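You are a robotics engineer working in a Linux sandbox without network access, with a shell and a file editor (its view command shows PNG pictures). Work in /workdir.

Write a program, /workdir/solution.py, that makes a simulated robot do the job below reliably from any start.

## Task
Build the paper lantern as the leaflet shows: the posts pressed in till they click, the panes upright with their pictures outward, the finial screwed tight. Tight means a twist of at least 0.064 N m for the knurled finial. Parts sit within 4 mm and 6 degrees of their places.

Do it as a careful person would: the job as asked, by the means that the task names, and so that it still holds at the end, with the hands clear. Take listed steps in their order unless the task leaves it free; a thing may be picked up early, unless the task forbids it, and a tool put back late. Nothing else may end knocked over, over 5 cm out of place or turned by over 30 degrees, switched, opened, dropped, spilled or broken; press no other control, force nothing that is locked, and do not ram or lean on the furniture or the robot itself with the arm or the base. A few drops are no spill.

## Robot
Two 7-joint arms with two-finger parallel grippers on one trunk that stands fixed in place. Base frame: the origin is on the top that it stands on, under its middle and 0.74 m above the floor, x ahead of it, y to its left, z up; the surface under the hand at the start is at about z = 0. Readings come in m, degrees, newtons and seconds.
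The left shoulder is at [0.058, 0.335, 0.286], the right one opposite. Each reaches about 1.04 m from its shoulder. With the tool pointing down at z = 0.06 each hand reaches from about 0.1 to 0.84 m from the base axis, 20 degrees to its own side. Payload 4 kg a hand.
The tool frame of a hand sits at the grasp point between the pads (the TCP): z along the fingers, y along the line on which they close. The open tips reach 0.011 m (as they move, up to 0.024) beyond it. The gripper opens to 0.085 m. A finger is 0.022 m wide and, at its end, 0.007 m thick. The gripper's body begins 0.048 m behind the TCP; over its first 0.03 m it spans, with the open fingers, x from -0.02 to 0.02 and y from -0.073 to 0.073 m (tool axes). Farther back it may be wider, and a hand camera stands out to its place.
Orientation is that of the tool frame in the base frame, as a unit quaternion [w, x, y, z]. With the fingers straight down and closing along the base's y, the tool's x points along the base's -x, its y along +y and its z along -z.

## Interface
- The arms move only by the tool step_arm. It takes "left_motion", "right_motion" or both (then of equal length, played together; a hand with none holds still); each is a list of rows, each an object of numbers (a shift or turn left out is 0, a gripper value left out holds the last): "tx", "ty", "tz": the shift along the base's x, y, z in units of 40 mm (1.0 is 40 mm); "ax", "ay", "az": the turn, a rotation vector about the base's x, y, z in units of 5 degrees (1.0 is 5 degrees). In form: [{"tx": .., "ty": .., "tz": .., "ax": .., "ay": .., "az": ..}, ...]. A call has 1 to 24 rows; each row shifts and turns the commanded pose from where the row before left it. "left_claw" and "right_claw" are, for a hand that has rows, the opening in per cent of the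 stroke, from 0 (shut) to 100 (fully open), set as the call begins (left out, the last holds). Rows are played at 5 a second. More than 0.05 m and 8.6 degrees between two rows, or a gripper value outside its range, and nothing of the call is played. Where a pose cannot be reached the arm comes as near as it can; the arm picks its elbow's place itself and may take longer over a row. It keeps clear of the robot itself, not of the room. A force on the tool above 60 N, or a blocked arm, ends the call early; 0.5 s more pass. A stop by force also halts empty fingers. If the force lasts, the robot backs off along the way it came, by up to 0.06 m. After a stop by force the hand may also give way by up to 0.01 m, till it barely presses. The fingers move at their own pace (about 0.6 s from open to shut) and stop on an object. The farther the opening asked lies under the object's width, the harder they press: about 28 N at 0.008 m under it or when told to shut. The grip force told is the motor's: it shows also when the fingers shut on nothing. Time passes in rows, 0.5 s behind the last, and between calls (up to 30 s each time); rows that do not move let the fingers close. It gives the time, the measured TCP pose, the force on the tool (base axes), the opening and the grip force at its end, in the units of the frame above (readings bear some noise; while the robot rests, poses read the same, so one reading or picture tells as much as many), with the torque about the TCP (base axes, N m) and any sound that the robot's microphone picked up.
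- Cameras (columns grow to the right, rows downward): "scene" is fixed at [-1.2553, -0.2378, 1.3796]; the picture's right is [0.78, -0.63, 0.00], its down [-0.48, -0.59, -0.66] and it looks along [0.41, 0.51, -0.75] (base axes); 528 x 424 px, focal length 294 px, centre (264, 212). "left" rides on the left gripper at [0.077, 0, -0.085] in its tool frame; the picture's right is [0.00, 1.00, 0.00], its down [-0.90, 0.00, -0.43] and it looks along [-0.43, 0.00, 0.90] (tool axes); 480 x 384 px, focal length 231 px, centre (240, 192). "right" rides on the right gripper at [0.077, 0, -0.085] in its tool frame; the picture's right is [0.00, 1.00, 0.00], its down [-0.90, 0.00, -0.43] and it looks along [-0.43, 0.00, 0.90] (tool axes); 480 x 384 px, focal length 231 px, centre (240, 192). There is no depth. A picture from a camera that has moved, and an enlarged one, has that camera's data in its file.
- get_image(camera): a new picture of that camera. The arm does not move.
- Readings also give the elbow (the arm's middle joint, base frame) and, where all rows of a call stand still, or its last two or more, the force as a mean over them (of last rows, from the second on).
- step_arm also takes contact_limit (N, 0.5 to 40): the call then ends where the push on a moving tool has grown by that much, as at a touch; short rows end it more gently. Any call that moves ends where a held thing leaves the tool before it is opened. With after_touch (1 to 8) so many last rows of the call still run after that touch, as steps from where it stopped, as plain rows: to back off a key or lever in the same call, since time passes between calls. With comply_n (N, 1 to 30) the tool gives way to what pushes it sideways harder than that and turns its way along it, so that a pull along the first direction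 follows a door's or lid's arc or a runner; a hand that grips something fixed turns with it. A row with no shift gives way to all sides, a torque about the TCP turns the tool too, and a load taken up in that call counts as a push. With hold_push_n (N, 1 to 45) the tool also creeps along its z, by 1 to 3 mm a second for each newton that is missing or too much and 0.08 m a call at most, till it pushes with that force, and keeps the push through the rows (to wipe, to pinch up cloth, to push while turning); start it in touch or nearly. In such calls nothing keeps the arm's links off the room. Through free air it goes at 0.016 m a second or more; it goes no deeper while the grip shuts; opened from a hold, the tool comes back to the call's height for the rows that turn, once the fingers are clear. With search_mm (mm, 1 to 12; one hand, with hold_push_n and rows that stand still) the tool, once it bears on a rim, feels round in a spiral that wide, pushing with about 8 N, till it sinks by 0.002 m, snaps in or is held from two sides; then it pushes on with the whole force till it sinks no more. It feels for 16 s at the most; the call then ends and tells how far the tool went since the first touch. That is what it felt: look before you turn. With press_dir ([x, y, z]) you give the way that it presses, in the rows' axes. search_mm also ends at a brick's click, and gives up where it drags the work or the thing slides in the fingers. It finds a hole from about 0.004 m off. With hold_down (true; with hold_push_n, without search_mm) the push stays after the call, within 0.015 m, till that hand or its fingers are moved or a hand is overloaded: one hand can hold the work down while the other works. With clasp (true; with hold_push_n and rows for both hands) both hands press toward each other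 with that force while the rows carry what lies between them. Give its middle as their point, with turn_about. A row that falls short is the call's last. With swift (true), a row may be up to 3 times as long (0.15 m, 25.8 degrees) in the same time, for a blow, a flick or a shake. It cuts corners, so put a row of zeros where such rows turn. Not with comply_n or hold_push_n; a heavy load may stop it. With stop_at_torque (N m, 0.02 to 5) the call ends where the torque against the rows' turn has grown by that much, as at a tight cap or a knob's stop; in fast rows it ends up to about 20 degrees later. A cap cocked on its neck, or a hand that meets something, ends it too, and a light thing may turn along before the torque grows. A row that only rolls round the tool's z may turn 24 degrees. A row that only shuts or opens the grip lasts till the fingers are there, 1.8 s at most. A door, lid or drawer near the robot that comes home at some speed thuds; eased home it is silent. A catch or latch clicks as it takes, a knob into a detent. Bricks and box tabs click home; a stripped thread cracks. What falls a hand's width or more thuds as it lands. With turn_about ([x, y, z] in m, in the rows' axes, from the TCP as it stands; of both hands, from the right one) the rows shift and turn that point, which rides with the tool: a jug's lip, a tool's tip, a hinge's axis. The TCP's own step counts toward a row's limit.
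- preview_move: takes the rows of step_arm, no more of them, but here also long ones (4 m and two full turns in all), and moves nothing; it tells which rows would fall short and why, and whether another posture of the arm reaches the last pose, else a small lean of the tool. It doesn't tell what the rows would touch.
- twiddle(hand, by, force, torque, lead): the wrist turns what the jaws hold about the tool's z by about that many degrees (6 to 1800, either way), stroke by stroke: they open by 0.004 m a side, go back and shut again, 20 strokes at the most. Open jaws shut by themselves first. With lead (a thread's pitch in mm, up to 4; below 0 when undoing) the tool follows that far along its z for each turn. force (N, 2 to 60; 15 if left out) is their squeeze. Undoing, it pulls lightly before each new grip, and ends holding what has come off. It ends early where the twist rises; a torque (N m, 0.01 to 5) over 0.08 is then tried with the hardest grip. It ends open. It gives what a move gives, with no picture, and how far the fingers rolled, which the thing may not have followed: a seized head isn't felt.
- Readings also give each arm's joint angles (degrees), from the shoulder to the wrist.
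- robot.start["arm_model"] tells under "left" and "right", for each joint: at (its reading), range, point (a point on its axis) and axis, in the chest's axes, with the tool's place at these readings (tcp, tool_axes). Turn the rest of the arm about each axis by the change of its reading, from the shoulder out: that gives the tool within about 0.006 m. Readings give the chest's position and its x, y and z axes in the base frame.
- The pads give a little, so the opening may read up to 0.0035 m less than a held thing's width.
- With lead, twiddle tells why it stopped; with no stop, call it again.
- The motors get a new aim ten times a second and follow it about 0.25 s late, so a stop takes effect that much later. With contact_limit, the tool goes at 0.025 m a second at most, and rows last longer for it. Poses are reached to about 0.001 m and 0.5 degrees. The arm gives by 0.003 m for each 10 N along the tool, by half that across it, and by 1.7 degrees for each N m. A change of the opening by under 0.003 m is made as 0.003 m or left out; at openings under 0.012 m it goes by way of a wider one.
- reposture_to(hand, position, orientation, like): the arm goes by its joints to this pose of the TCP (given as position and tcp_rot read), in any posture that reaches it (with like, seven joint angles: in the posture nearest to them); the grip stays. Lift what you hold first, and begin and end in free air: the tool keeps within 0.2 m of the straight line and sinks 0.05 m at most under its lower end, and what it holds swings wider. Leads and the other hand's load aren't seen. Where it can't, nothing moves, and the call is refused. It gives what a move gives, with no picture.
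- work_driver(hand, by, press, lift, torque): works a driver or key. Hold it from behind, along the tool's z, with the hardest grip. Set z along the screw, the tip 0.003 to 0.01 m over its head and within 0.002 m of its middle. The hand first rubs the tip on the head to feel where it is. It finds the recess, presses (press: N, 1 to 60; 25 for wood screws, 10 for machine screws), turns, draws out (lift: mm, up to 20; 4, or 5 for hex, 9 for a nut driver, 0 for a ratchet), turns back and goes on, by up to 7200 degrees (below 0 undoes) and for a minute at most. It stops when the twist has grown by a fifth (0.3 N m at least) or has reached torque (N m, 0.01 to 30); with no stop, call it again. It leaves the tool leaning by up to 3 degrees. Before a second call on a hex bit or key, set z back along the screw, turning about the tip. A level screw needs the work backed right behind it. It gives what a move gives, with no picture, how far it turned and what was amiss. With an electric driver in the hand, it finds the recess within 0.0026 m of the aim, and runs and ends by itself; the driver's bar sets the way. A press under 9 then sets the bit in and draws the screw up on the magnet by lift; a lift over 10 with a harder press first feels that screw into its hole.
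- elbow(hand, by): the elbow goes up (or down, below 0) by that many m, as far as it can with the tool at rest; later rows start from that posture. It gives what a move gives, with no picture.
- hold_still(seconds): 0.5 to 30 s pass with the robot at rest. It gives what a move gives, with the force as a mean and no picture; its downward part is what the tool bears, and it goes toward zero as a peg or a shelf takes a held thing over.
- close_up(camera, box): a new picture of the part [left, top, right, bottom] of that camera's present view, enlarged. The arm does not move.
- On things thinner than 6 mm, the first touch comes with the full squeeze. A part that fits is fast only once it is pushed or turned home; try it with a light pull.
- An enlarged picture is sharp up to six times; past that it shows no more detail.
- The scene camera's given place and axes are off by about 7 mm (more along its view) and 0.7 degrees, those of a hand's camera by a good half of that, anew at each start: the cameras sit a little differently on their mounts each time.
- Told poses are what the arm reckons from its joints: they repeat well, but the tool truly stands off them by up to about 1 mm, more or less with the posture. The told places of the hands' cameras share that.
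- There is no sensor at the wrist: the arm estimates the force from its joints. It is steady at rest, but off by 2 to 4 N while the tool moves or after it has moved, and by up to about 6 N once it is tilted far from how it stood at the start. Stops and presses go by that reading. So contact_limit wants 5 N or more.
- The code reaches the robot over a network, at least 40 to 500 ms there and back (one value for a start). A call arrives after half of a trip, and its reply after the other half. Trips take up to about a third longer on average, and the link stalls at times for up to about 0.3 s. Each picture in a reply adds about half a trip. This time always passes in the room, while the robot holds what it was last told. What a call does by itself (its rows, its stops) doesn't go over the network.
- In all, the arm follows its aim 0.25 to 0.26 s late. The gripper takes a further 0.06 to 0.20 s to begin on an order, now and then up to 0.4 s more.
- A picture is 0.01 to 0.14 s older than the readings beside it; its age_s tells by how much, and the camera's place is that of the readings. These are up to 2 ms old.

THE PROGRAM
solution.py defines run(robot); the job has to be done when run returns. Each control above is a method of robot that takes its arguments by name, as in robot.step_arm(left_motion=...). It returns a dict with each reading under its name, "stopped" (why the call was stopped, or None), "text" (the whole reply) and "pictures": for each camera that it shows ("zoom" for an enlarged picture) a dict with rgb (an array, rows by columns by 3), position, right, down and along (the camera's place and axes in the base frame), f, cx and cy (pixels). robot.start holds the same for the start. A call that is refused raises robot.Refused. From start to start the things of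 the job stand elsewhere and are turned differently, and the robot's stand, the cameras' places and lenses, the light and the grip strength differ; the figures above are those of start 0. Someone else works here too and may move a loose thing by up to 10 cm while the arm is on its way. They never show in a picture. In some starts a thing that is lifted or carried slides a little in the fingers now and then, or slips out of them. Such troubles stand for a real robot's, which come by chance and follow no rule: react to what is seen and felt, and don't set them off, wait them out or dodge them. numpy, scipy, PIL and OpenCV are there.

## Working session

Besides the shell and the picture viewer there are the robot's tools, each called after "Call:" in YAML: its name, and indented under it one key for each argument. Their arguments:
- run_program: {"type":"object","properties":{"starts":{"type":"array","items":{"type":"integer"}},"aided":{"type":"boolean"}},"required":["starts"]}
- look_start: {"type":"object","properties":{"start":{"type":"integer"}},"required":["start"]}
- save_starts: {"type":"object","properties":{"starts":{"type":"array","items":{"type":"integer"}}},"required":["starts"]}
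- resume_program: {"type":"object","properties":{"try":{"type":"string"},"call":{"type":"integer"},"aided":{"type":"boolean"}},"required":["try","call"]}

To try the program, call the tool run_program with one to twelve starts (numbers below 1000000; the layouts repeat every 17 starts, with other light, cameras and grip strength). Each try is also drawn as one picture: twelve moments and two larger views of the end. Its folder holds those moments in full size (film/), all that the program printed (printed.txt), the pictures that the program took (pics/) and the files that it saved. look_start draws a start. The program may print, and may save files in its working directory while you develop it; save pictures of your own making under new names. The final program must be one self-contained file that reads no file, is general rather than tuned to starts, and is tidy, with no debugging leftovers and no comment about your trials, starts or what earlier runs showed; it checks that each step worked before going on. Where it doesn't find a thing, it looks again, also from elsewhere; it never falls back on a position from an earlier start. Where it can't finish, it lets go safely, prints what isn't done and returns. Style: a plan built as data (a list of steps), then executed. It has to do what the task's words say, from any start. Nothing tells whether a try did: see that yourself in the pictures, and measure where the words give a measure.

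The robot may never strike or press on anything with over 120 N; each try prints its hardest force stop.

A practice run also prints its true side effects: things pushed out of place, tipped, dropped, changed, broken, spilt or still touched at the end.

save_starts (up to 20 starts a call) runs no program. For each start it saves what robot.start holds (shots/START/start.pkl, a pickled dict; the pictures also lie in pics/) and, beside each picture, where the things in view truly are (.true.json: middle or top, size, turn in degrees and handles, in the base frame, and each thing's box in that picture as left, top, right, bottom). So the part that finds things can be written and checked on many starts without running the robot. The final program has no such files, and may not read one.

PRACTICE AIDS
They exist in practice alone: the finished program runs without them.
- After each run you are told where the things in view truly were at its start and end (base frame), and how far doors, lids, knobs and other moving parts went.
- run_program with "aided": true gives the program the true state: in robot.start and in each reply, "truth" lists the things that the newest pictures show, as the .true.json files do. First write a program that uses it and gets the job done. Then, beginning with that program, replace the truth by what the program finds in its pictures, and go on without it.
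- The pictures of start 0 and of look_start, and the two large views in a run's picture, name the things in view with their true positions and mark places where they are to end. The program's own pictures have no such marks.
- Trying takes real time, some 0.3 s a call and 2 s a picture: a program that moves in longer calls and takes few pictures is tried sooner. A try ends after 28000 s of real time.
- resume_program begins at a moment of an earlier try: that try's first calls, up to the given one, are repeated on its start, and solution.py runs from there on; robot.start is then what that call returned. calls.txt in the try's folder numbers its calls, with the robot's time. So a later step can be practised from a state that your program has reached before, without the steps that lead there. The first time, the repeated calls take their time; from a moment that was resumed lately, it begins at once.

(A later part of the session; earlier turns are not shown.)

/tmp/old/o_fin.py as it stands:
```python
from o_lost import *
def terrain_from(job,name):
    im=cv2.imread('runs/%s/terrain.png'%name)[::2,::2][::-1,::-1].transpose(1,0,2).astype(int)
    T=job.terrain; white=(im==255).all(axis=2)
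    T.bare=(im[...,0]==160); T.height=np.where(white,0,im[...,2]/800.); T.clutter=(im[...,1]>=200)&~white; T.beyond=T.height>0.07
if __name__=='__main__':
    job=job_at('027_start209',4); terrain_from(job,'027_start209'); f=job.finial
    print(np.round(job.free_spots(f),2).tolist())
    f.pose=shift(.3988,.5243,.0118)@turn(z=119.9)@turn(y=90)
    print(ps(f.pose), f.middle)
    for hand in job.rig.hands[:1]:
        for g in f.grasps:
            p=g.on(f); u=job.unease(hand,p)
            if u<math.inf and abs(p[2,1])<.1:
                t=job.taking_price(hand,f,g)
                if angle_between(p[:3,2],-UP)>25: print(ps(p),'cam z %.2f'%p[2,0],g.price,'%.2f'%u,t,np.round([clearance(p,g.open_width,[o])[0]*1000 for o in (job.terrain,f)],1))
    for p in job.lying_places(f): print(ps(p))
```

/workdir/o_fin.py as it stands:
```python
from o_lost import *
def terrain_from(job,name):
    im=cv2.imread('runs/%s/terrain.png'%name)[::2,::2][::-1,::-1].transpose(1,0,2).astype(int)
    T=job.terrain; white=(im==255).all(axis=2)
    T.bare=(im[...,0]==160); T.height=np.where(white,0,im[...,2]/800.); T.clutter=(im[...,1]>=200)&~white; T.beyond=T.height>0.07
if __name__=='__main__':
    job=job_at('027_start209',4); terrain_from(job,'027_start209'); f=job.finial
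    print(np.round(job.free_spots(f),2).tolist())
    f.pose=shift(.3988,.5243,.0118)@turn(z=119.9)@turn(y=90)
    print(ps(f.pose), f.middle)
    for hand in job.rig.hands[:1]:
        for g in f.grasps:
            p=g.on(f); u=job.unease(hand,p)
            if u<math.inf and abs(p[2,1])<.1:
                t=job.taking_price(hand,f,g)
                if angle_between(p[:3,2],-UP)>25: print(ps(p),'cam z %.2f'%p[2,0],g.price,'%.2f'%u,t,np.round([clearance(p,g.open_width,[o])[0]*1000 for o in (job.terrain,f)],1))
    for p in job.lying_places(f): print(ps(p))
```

```bash
cd /workdir && cat src/10_shapes.py
```

```text
# ---------------------------------------------------------------- shapes

class Solid:
    """A convex body. Its paint names the colour that lies within its outline."""

    def __init__(self, corners, paint=None):
        hull = ConvexHull(corners)
        self.corners, self.paint = hull.points[hull.vertices], paint
        self.planes = np.unique(hull.equations.round(7), axis=0)
        face, corner = np.nonzero(hull.neighbors > np.arange(len(hull.neighbors))[:, None])
        self.ends = hull.points[hull.simplices[face[:, None], (corner[:, None] + [1, 2]) % 3]]
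        self.faces = hull.equations[np.stack([face, hull.neighbors[face, corner]], axis=1)]

    def distance(self, points):
        """How far the points lie outside, at least; below 0 inside."""
        return (points @ self.planes[:, :3].T + self.planes[:, 3]).max(axis=-1)

    def entry(self, eye, rays):
        """At which multiple of each ray it enters the body; infinite where it does not."""
        height = self.planes[:, :3] @ eye + self.planes[:, 3]
        slope = rays @ self.planes[:, :3].T
        crossing = -height / np.where(np.abs(slope) < 1e-9, 1e-9, slope)
        falling = slope <= -1e-9
        near = np.where(falling, crossing, -np.inf).max(axis=-1)
        far = np.where(falling, np.inf, crossing).min(axis=-1)
        return np.where((near < far) & (near > 0), near, np.inf)

    def dots(self, spacing):
        """Points along all its edges."""
        lengths = np.linalg.norm(self.ends[:, 1] - self.ends[:, 0], axis=1)
        between = [np.linspace(*ends, math.ceil(length / spacing) + 1)[1:-1]
                   for ends, length in zip(self.ends, lengths)]
        return np.vstack([self.corners] + between)

    def outline(self, eye):
        """The edges that bound the body as seen from the eye."""
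        facing = self.faces[..., :3] @ eye + self.faces[..., 3] > 0
        return self.ends[facing[:, 0] != facing[:, 1]]


def block(x, y, z, paint=None):
    """A box from three ranges in mm; a single number is a half width."""
    ranges = [(-r, r) if np.isscalar(r) else r for r in (x, y, z)]
    return Solid(np.array(list(itertools.product(*ranges))) * MM, paint)


def stack(levels, paint=None, sides=4):
    """A square or round body from (height, half width) levels in mm."""
    angles = np.radians((np.arange(sides) + 0.5) * 360 / sides)
    ring = np.column_stack([np.cos(angles), np.sin(angles)]) / (math.sqrt(0.5) if sides == 4 else 1)
    return Solid([np.append(xy * half, z) * MM for z, half in levels for xy in ring], paint)


def disc(height, radius):
    """A round, flat mark."""
    return stack([(height, radius), (height + 0.05, radius)], sides=24)


def placed(solid, pose):
    return Solid(apply(pose, solid.corners), solid.paint)


def limb(start, end, radius):
    """A round rod between two points."""
    directions = [d for d in itertools.product((-1, 0, 1), repeat=3) if any(d)]
    ball = radius * 1.06 * unit(np.array(directions))
    return Solid(np.vstack([start + ball, end + ball]))


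class Thing(Frame):
    """A rigid thing: its solids, the flat marks on them and after how many degrees it repeats."""

    def __init__(self, name, solids, marks=(), period=360.0):
        super().__init__()
        self.name, self.solids, self.marks, self.period = name, solids, list(marks), period
        self.paint, self.round = solids[0].paint, period == 1
        self.corners = np.vstack([solid.corners for solid in solids])
        self.centre = (self.corners.min(0) + self.corners.max(0)) / 2
        self.radius = np.linalg.norm(self.corners - self.centre, axis=1).max()
        self.rests = [np.eye(4)]
        self.last_seen, self.askew = None, False

    @property
    def extent(self):
        return apply(self.world, self.corners)

    @property
    def middle(self):
        return apply(self.world, self.centre)

    @property
    def holder(self):
        return self.carrier if isinstance(self.carrier, Hand) else None

    @property
    def upright(self):
        return self.world[2, 2] > 0.9

    def forget(self):
        """Gives up the thing's pose; where it was last stays as a hint."""
        if self.pose is not None:
            self.last_seen, self.pose, self.carrier = self.middle * [1, 1, 0], None, None

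    def distance(self, points):
        local = apply(inverse(self.world), points)
        return np.min([solid.distance(local) for solid in self.solids], axis=0)

    def entry(self, eye, rays):
        back = inverse(self.world)
        eye, rays = apply(back, eye), rays @ back[:3, :3].T
        return np.min([solid.entry(eye, rays) for solid in self.solids], axis=0)


@dataclasses.dataclass(eq=False)
class Grasp:
    """A way to hold a part."""

    pose: np.ndarray     # of the tool, in the part's frame
    width: float         # of the part between the pads
    price: float         # 0 for the firmest hold
    clasp: float = 0.0   # the opening to ask for; near the width, the grip is gentle
    plunge: float = 0.0  # how much deeper the fingers feel their way before they shut
    play: float = 0.005  # how much narrower the part may prove, once they are shut

    @property
    def open_width(self):
        return min(self.width + 0.022, STROKE)

    def on(self, part):
        """The tool's pose for taking a part. A round one turns to the pads: they close level."""
        pose = part.world @ self.pose
        if part.holder or not part.round:
            return pose
        skew = wrap(math.degrees(math.atan2(pose[2, 1], pose[2, 2])), 180)
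        pivot = shift(z=tip_reach(self.width) - 5 * MM)
        return pose @ pivot @ turn(x=-np.clip(skew, -15, 15)) @ inverse(pivot)


def grasps_of(width, holds, headings, leans=range(-90, 91, 15), **manner):
    """Grasps from lengths in mm.

    A hold is a point (y, z) that the fingers point at, and the depth by which their tips reach
    beyond it. The first hold is the firmest.
    """
    return [Grasp(shift(0, y * MM, z * MM) @ pointing_down(heading, lean)
                  @ shift(z=depth * MM - tip_reach(width * MM)), width * MM, 0.4 * rank, **manner)
            for heading in headings for lean in leans for rank, (y, z, depth) in enumerate(holds)]


class Part(Thing):
    """A thing to be fitted.

    It has grasps to fit it with, and passing ones that leave those free for the other hand.
    On the table it rests at one of its tilts. It is doubtful while it is not known which way
    round it is, and presumed while it is only thought to have dropped into its place.
    """

    def __init__(self, name, solids, period, tilts, grasps, passing=(), marks=()):
        super().__init__(name, solids, marks, period)
        self.grasps, self.passing = grasps, list(passing)
        self.steep_grasps = [grasp for grasp in grasps if grasp.pose[2, 2] < -0.999]
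        self.rests = [self.resting(tilt) for tilt in tilts]
        self.grasp, self.doubtful, self.presumed = None, False, False

    @property
    def ready(self):
        """Whether a hand holds it as it is to be fitted."""
        return self.holder is not None and self.grasp in self.grasps and not self.doubtful

    def lost_near(self, place):
        return (self.pose is None and self.last_seen is not None
                and np.linalg.norm((self.last_seen - place[:3, 3])[:2]) < 0.015)

    def grounded(self, attitude):
        """The part's pose in some attitude, on the table at the origin."""
        pose = shift(*-apply(attitude, self.centre)) @ attitude
        return raised(pose, -apply(pose, self.corners)[:, 2].min())

    def resting(self, tilt):
        return self.grounded(turn(y=tilt))

    def laid_down(self):
        """Its pose on the table at the origin that differs least from how it lies now."""
        return self.grounded(self.world)

    def rough_grasps(self):
        """Grasps from all sides, however the part lies: the jaws turn and centre it."""
        found, floor = [], self.extent[:, 2].min()
        for heading, lean, aside in itertools.product(
                range(0, 360, 15), range(-45, 46, 15), (0.0, -0.015, 0.015)):
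            attitude = pointing_down(heading, lean)
            across = (self.extent - self.middle) @ attitude[:3, 1]
            width = np.ptp(across) + 2 * abs(aside)
            tips = self.middle + (aside + (across.min() + across.max()) / 2) * attitude[:3, 1]
            spare = tips[2] - floor - 11 * MM * abs(attitude[2, 0]) - 3 * MM
            tool = shift(*tips) @ attitude @ shift(z=min(spare, 8 * MM) - tip_reach(0.024))
            found.append(Grasp(inverse(self.world) @ tool, width, abs(aside) / 0.015,
                               clasp=self.grasps[0].clasp, play=width - 15 * MM))
        return found


class Post(Part):
    """A grooved post on its peg; all four are alike."""

    def __init__(self):
        solids = [stack([(12, 9), (110, 9), (118, 7.5)], "dark wood"),
                  block(5.5, 5.5, (0, 12), "light wood")]
        grasps = grasps_of(18, [(0, 98, 14), (0, 98, 5), (0, 98, -2)], SQUARE, range(-30, 31, 15))
        passing = self.side_grasps((50, 34, 66, 22), (65, 90, 110, 135))
        super().__init__("post", solids, 90, (90,), grasps, passing)

    @staticmethod
    def side_grasps(heights, leans):
        holds = [(0, z, depth) for depth in (6, 1, -2) for z in heights]
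        return grasps_of(18, holds, SQUARE, [sign * lean for sign in (-1, 1) for lean in leans])

    def laid_down(self):
        rests = [self.rests[0] @ turn(z=angle) for angle in SQUARE]
        return max(rests, key=lambda rest: rest[2, :3] @ self.world[2, :3])

    def rough_grasps(self):
        return self.side_grasps((82, 96, 108, 22), (45, 65, 90, 110, 135))


class Pane(Part):
    """A pane; turned by one of its symmetries it keeps its outline."""

    def __init__(self, picture, paint):
        self.symmetries = [shift(z=52.25 * MM) @ flip @ shift(z=-52.25 * MM)
                           for flip in (turn(), turn(z=180), turn(y=180), turn(x=180))]
        holds = [(0, 90, 14), (10, 90, 14), (-10, 90, 14), (0, 96, 9), (10, 96, 9), (-10, 96, 9)]
        grasps = grasps_of(2.4, holds, (90, -90), range(-60, 61, 15))
        holds = [(0, 52.25 + along, 0) for along in (0, -14, 14, -28, 28)]
        passing = grasps_of(79.2, holds, (0, 180), (-90, 90), clasp=75 * MM, plunge=5 * MM)
        holds = [(28, 52.25, 8), (-28, 52.25, 8)]
        passing += grasps_of(2.4, holds, (90, -90), (-120, -90, -60, 60, 90, 120))
        upside_down = self.symmetries[3]
        passing += [dataclasses.replace(grasp, pose=upside_down @ grasp.pose) for grasp in grasps]
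        solids = [block(1.2, 39.6, (0, 104.5), paint)]
        super().__init__(f"{picture} pane", solids, 180, (90,), grasps, grasps + passing)


def fixed(name, solids, pose=np.eye(4)):
    thing = Thing(name, solids)
    thing.pose = pose
    return thing


# Each part has its origin under its middle. The lantern's x points away from the white mark,
# a pane's x away from its picture. The star is at the front, over the mark, the tree on the
# right, the house at the back and the moon on the left.
SOCKETS = [shift(x * MM, y * MM, 14 * MM) for x in (45, -45) for y in (45, -45)]
TEA_LIGHT_PLACE = shift(z=20 * MM)
PANE_PLACES = {picture: turn(z=angle) @ shift(-45 * MM, 0, 26 * MM)
               for picture, angle in (("star", 0), ("tree", 90), ("house", 180), ("moon", -90))}
ROOF_PLACE = shift(z=124 * MM)
FINIAL_LOOSE, FINIAL_HOME = shift(z=54 * MM), shift(z=48 * MM)
POST_SLOTS = [shift(x * MM, y * MM, 10 * MM) for x in (30, -30) for y in (30, -30)]
PANE_SLOTS = [shift(x * MM, y * MM, 6 * MM) for x in (39.7, -39.7) for y in (58, -58)]
SQUARE, ROUND, ALL_LEANS = range(0, 360, 90), range(0, 360, 30), range(-135, 136, 15)


def make_base():
    flat = (26.0, 26.05)
    marks = [block((-65.5, -55.5), 25, flat, "white"), disc(26, 20.5)]
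    marks += [placed(block(6, 6, flat), at_height(socket, 0)) for socket in SOCKETS]
    return Thing("base", [block(66, 66, (0, 26), "brown")], marks, period=90)


def make_tea_light():
    solids = [stack([(0, 19.1), (18.4, 19.1)], "white", 24),
              stack([(18.4, 2.2), (26, 4.9), (38, 0.8)], "brass", 12)]
    grasps = grasps_of(38, [(0, 13, 5.5)], range(0, 360, 15), ALL_LEANS, clasp=33 * MM)
    return Part("tea light", solids, 1, (0, 90, 133), grasps, marks=[disc(18.4, 19.1)])


def make_roof():
    solids = [stack([(12.7, 58.2), (30.5, 16)], "orange"), block(61.8, 61.8, (0, 12.7), "wood"),
              block(15.8, 15.8, (29.5, 48)), stack([(48, 3), (56.5, 3)], "brass", 8)]
    grasps = grasps_of(32, [(0, 41, 7.5), (0, 41, 4)], SQUARE)
    by_the_skirt = [dataclasses.replace(grasp, pose=turn(z=angle) @ grasp.pose) for angle in SQUARE
                    for grasp in grasps_of(7, [(58.3, 0, -3)], (0, 180), (180,), plunge=9 * MM)]
    return Part("roof", solids, 90, (0,), grasps, by_the_skirt)


def make_finial():
    solids = [stack([(0, 11.75), (15.2, 11.75)], "brass", 24),
              stack([(16, 3.5), (22.5, 6.7), (26, 5.7), (31.8, 0.9)], "brass", 16)]
    grasps = grasps_of(24, [(0, 8, 5.5), (0, 13, 3.5), (0, 9, 1.5)], ROUND, ALL_LEANS)
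    return Part("finial", solids, 1, (0, 90, 121), grasps, marks=[disc(15.2, 11.25)])


def make_post_rack():
    return Thing("post rack", [block(52, 52, (0, 22), "light wood")], period=90)


def make_pane_rack():
    return Thing("pane rack", [block(58, 108, (0, 22), "light wood")], period=180)


def make_leaflet():
    corners = [(x, y, z) for y in (-210, 210) for x, z in ((-96, 0), (96, 0), (0, 265))]
    return Thing("leaflet", [Solid(np.array(corners) * MM, "paper")], period=180)


def make_mast():
    return fixed("mast", [stack([(0, 54), (80, 54)], sides=12), block((-120, 78), 30, (75, 118)),
                          block(22, 22, (100, 1000))])


def tip_reach(opening):
    """How far the finger tips reach beyond the TCP."""
    return float(np.interp(opening, [0, 0.02, 0.039, 0.06, STROKE], [24, 24, 22.4, 18.5, 11])) * MM


def gripper(opening):
    """The gripper's solids in the tool frame; the first two are its finger tips."""
    half, tip = opening / 2 / MM, tip_reach(opening) / MM
    knuckle = 61 + 13 * opening / STROKE
    finger = [(11, half, tip), (11, half + 7.5, tip), (11, half + 14, tip - 18),
              (11, half, tip - 38), (11, half + 14, tip - 38)]
    link = [(14, half + 4, tip - 36), (14, half + 17, tip - 30), (20, half + 33, tip - 46),
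            (20, knuckle, -60), (20, knuckle, -95), (20, 10, -95), (20, 10, -55)]
    solids = [Solid([np.array([sx * x, sy * y, z]) * MM for x, y, z in part for sx in (-1, 1)])
              for part in (finger, link) for sy in (-1, 1)]
    return solids + [block(20, 38, (-80, -48)), stack([(-78, 39), (-170, 46)], sides=12),
                     block((-53, -35), 18, (-120, -80)), block((62, 98), 14, (-120, -79)),
                     block((30, 76), 46, (-156, -124))]


@functools.cache
def gripper_dots(millimetres):
    """Points all over the hand at an opening, and the room that each of them wants."""
    solids = gripper(millimetres * MM) + [stack([(-170, 47), (-350, 47)], sides=10)]
    tips = np.vstack([solid.dots(5 * MM) for solid in solids[:2]])
    rest = np.vstack([solid.dots(11 * MM) for solid in solids[2:]])
    return np.vstack([tips, rest]), np.repeat([1.2 * MM, 5 * MM], [len(tips), len(rest)])


def room(points, obstacles):
    """How far each point is from the table and from the nearest obstacle."""
    gaps = points[:, 2].copy()
    for thing in obstacles:
        near = np.linalg.norm(points - thing.middle, axis=1) < thing.radius + 0.06
        if near.any():
            gaps[near] = np.minimum(gaps[near], thing.distance(points[near]))
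    return gaps


def clearance(pose, opening, obstacles):
    """The room to spare around the whole hand, and around all but its finger tips."""
    points, wanted = gripper_dots(round(opening / MM))
    spare = room(apply(pose, points), obstacles) - wanted
    return spare.min(), spare[wanted > 2 * MM].min()
```

```bash
cd /workdir && cat devtail.py && cat o_flat.py && ls runs | tail -30
```

```text
# ================= development logging (not part of the final program)
import pickle as _pk, os as _os, time as _time, traceback as _tb
_LOG=open('log.txt','w'); _J=[None]; _N=[0]; _TR={}
def _p(*a): print(*a,file=_LOG,flush=True)
def _ps(T): return '(%.1f %.1f %.1f|y%.1f t%.1f)'%(*(T[:3,3]*1000),azimuth(T[:3,0]),angle_between(T[:3,2],UP))
def _t(): return 't%.0f'%_J[0].rig.reply['time'] if _J[0] else ''
class _Proxy:
    def __init__(s,r): s._r=r; s.start=r.start; s.Refused=r.Refused; s.n=0
    def __getattr__(s,k):
        f=getattr(s._r,k)
        def g(**a):
            s.n+=1
            r=f(**a)
            for t in r.get('truth') or []: _TR.setdefault(t['name'],{})[s.n]=_TR.get(t['name'],{}).get(s.n,[])+[t]
            if k=='preview_move':
                if 'fall short' in r['text']: _p('      #%d preview:'%s.n,r['text'].replace('\n',' ').replace(' (1 is at the shoulder)','').replace('hand would fall short','')[:110])
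            elif k not in('get_image','close_up'):
                h='left' if 'left_motion' in a or a.get('hand')=='left' else 'right'
                extra=' | '.join(l for l in r['text'].split('\n') if not l.startswith(('left','right','chest','truth','time')))
                opt={k_:(round(v,1) if isinstance(v,float) else v) for k_,v in a.items() if 'motion' not in k_ and k_!='press_dir'}
                _p('      #%d t%.1f %s %s n%d %s P%s F%s w%.1f/%.0f J%s %s'%(s.n,r['time'],k[:4],h[0],len(a.get(h+'_motion',[])),opt or '',np.round(np.array(r[h+'_position'])*1000,1).tolist(),r[h+'_wrist_force'],r[h+'_grip_width']*1000,r[h+'_grasp_force'],','.join('%.0f'%v for v in r[h+'_joint angles']),extra[:420]))
            return r
        return g
def _draw(view,things,others):
    im=view.rgb[...,::-1].astype(np.uint8).copy()
    for t in things:
        o=Outline(view,t,[u for u in dict.fromkeys([*things,*others]) if u is not t],3*MM)
        if o.count:
            for p,w in zip(o.pixels,o.match(.4*MM)[1]):
                x,y=np.rint(p).astype(int); im[y:y+2,x:x+2]=(0,255,0) if w>.2 else (255,0,255)
    return cv2.rotate(im,cv2.ROTATE_180)
def _plain(f): return None if f is None else f.world
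_fit=fit
def fit(views,things,unknowns,others=(),reach=6*MM,slack=.8*MM):
    _N[0]+=1; t0=_time.process_time()
    _os.makedirs('fits',exist_ok=True)
    sup=_fit(views,things,unknowns,others,reach,slack)
    _p('   fit%03d %s'%(_N[0],_t()),' '.join('%s %.2f %s'%(t.name,sup[t],_ps(t.world) if i==0 else '') for i,t in enumerate(things)),'|',' '.join('%s%s'%(getattr(u.frame,'name',type(u.frame).__name__)[:5],(u.value*u.spread).round(1).tolist()) for u in unknowns if u.spread.max()>.45).replace(', ',',').replace('-0.0','0').replace('0.0','0'),'cpu%.1f'%(_time.process_time()-t0))
    try: cv2.imwrite('fits/%03d.jpg'%_N[0],np.hstack([_draw(v,things,others) for v in views[:4]]),[1,92])
    except Exception as e: _p('draw failed',e)
    return sup
_ms=Job.measure
def _measure(self,hand,views):
    global fit
    keep=fit; rec=[]
    def quiet(*a,**k):
        r=_fit(*a,**k); rec.append('%.2f'%r.get(hand.held,0)); return r
    fit=quiet
    try: r=_ms(self,hand,views)
    finally: fit=keep
    _N[0]+=1; part=hand.held; marks=self.anchor()[1]; o,sp=difference(inverse(part.grasp.pose),part.pose)
    _p('   meas%03d %s'%(_N[0],_t()),part.name,'%.2f'%r,_ps(part.world),'/'.join(rec),'inhand',(o*1000).round(1).tolist(),sp.round(1).tolist(),'base',_ps(self.base.pose),'views',len(views))
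    cv2.imwrite('fits/%03d.jpg'%_N[0],np.hstack([_draw(v,[part,*marks],self.known()) for v in views[:4]]),[1,92])
    return r
Job.measure=_measure
_td=Workplace.track_down
def _track(self,part,views,centre,radius,*a):
    global fit
    keep=fit; fit=_fit; t0=_time.process_time()
    try: r=_td(self,part,views,centre,radius,*a)
    finally: fit=keep
    _N[0]+=1; ok=part.pose is not None
    _p('   track%03d %s'%(_N[0],_t()),part.name,'%.2f'%r,ok and _ps(part.world),ok and (part.middle*1000).round(),'r%.2f views %d call %d cpu%.1f'%(radius,len(views),self.rig.robot.n,_time.process_time()-t0),'true',[(t['centre'],t.get('tilt')) for k,h in _TR.items() if part.name.split()[-1] in k and part.name.split()[0] in k and 'rack' not in k and h for t in h[max(h)] if t.get('tilt',0)>5])
    cv2.imwrite('fits/%03d.jpg'%_N[0],np.hstack([_draw(v,[part]*ok,self.known()) for v in views[:4]]),[1,92])
    return r
Workplace.track_down=_track
def _noted(name):
    f=getattr(Job,name)
    def g(self,x,*a):
        _p('  >',name,getattr(x,'name',''),_t()); r=f(self,x,*a)
        if name=='read_picture': _p('   snow doubtful',x.doubtful,_ps(x.world))
        return r
    setattr(Job,name,g)
for _n in('drag_clear','hand_round','present','regroove','stand_aside','lay_aside','fish_out','leave_for_last','put_away','read_picture'): _noted(_n)
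_search=search
def search(views,thing,rest,centre,radius,others):
    r=_search(views,thing,rest,centre,radius,others); _p('   search',thing.name,_ps(r[0]),'%.2f'%r[1]); return r
_carry=carry_out
def carry_out(job,name,action,*a):
    _J[0]=job; _p('STEP',name,_t(),'call',job.rig.robot.n)
    st={}
    for i,t in enumerate([job.base,job.leaflet,job.post_rack,job.pane_rack,*job.parts]):
        st[i]=(t.pose,None if t.carrier is None else t.carrier.name)
    _pk.dump(dict(things=st,hands=[(h.lens.pose,h.table_tint,h.mount) for h in job.rig.hands],start={k:v for k,v in job.rig.robot.start.items() if k=='arm_model'},call=job.rig.robot.n),open('state_%02d.pkl'%([s[0] for s in _PLAN]+['letting go']).index(name),'wb'))
    return _carry(job,name,action,*a)
_PLAN=list(PLAN)
_cg=Job.grasp_plans
def _choose(self,part,grasps,places):
    t0=_time.process_time()
    for r in _cg(self,part,grasps,places):
        g=r[1].pose
        _p('   grasp',part.name,r[0].name,'pick',_ps(part.world@g),'strain %.2f'%r[0].strain(part.world@g),'place',_ps(r[2]@g),'strain %.2f'%r[0].strain(r[2]@g),'cpu%.1f'%(_time.process_time()-t0)); yield r
Job.grasp_plans=_choose
_hi=Hand.home_in
def _home(self,goal,point,tol):
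    m0=apply(goal,point)-apply(self.pose,point); _hi(self,goal,point,tol)
    _p('   home_in',(m0*1000).round(1),'->',((apply(goal,point)-apply(self.pose,point))*1000).round(1),'ang %.2f'%gap(goal,self.pose)[1])
Hand.home_in=_home
_ch=Terrain.chart
def _chart(self,views,things):
    _ch(self,views,things)
    im=np.dstack([self.bare*160,self.clutter*200+self.bare*90,np.minimum(self.height*800,255)]).astype(np.uint8)
    for t in things+_J[0].rig.stand: im[t.distance(self.grid+.012*UP)<0]=255
    cv2.imwrite('terrain.png',cv2.resize(im.transpose(1,0,2)[::-1,::-1],None,fx=2,fy=2,interpolation=0))
Terrain.chart=_chart
_ti=Trouble.__init__
def _tinit(self,*a): Exception.__init__(self,*a); _p('   TROUBLE',_t(),*a)
Trouble.__init__=_tinit
_run=run
def run(robot):
    try: _run(_Proxy(robot))
    finally:
        _p('END',_t()); _pk.dump(_TR,open('truth.pkl','wb'))
from o_fin import *
name='077_start374'
job=job_at(name,13); terrain_from(job,name); p=job.panes['tree']; p.carrier=None; p.askew=True; p.doubtful=False
p.pose=shift(.3307,.3277,.0232)@turn(z=42)@turn(y=90); print(p.middle.round(3)); star=job.panes['star']; print(star.middle.round(3))
for hand in job.rig.hands[:1]:
    for g in p.passing:
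        T=g.on(p); u=job.unease(hand,T)
        if g.width>.07 and T[2,2]<-.9:
            print(hand.name,ps(T),'strain %.2f'%hand.strain(T),'u %.2f'%u,job.taking_price(hand,p,g),np.round([clearance(T,g.open_width,[o])[0]*1000 for o in (job.terrain,p,star,job.pane_rack)],1))
star.pose=None
print(next(job.grasp_plans(p,p.passing,[raised(p.world,.1)]),None) is not None)
069_start1070
069_start1071
070_start1060
071_start1060
072_start1060
073_start1060
074_start357
074_start358
074_start359
074_start360
074_start361
074_start362
074_start363
074_start364
074_start365
074_start366
075_start358
076_start364
077_start367
077_start368
077_start369
077_start370
077_start371
077_start372
077_start373
077_start374
077_start375
077_start376
078_start367
079_start374
```

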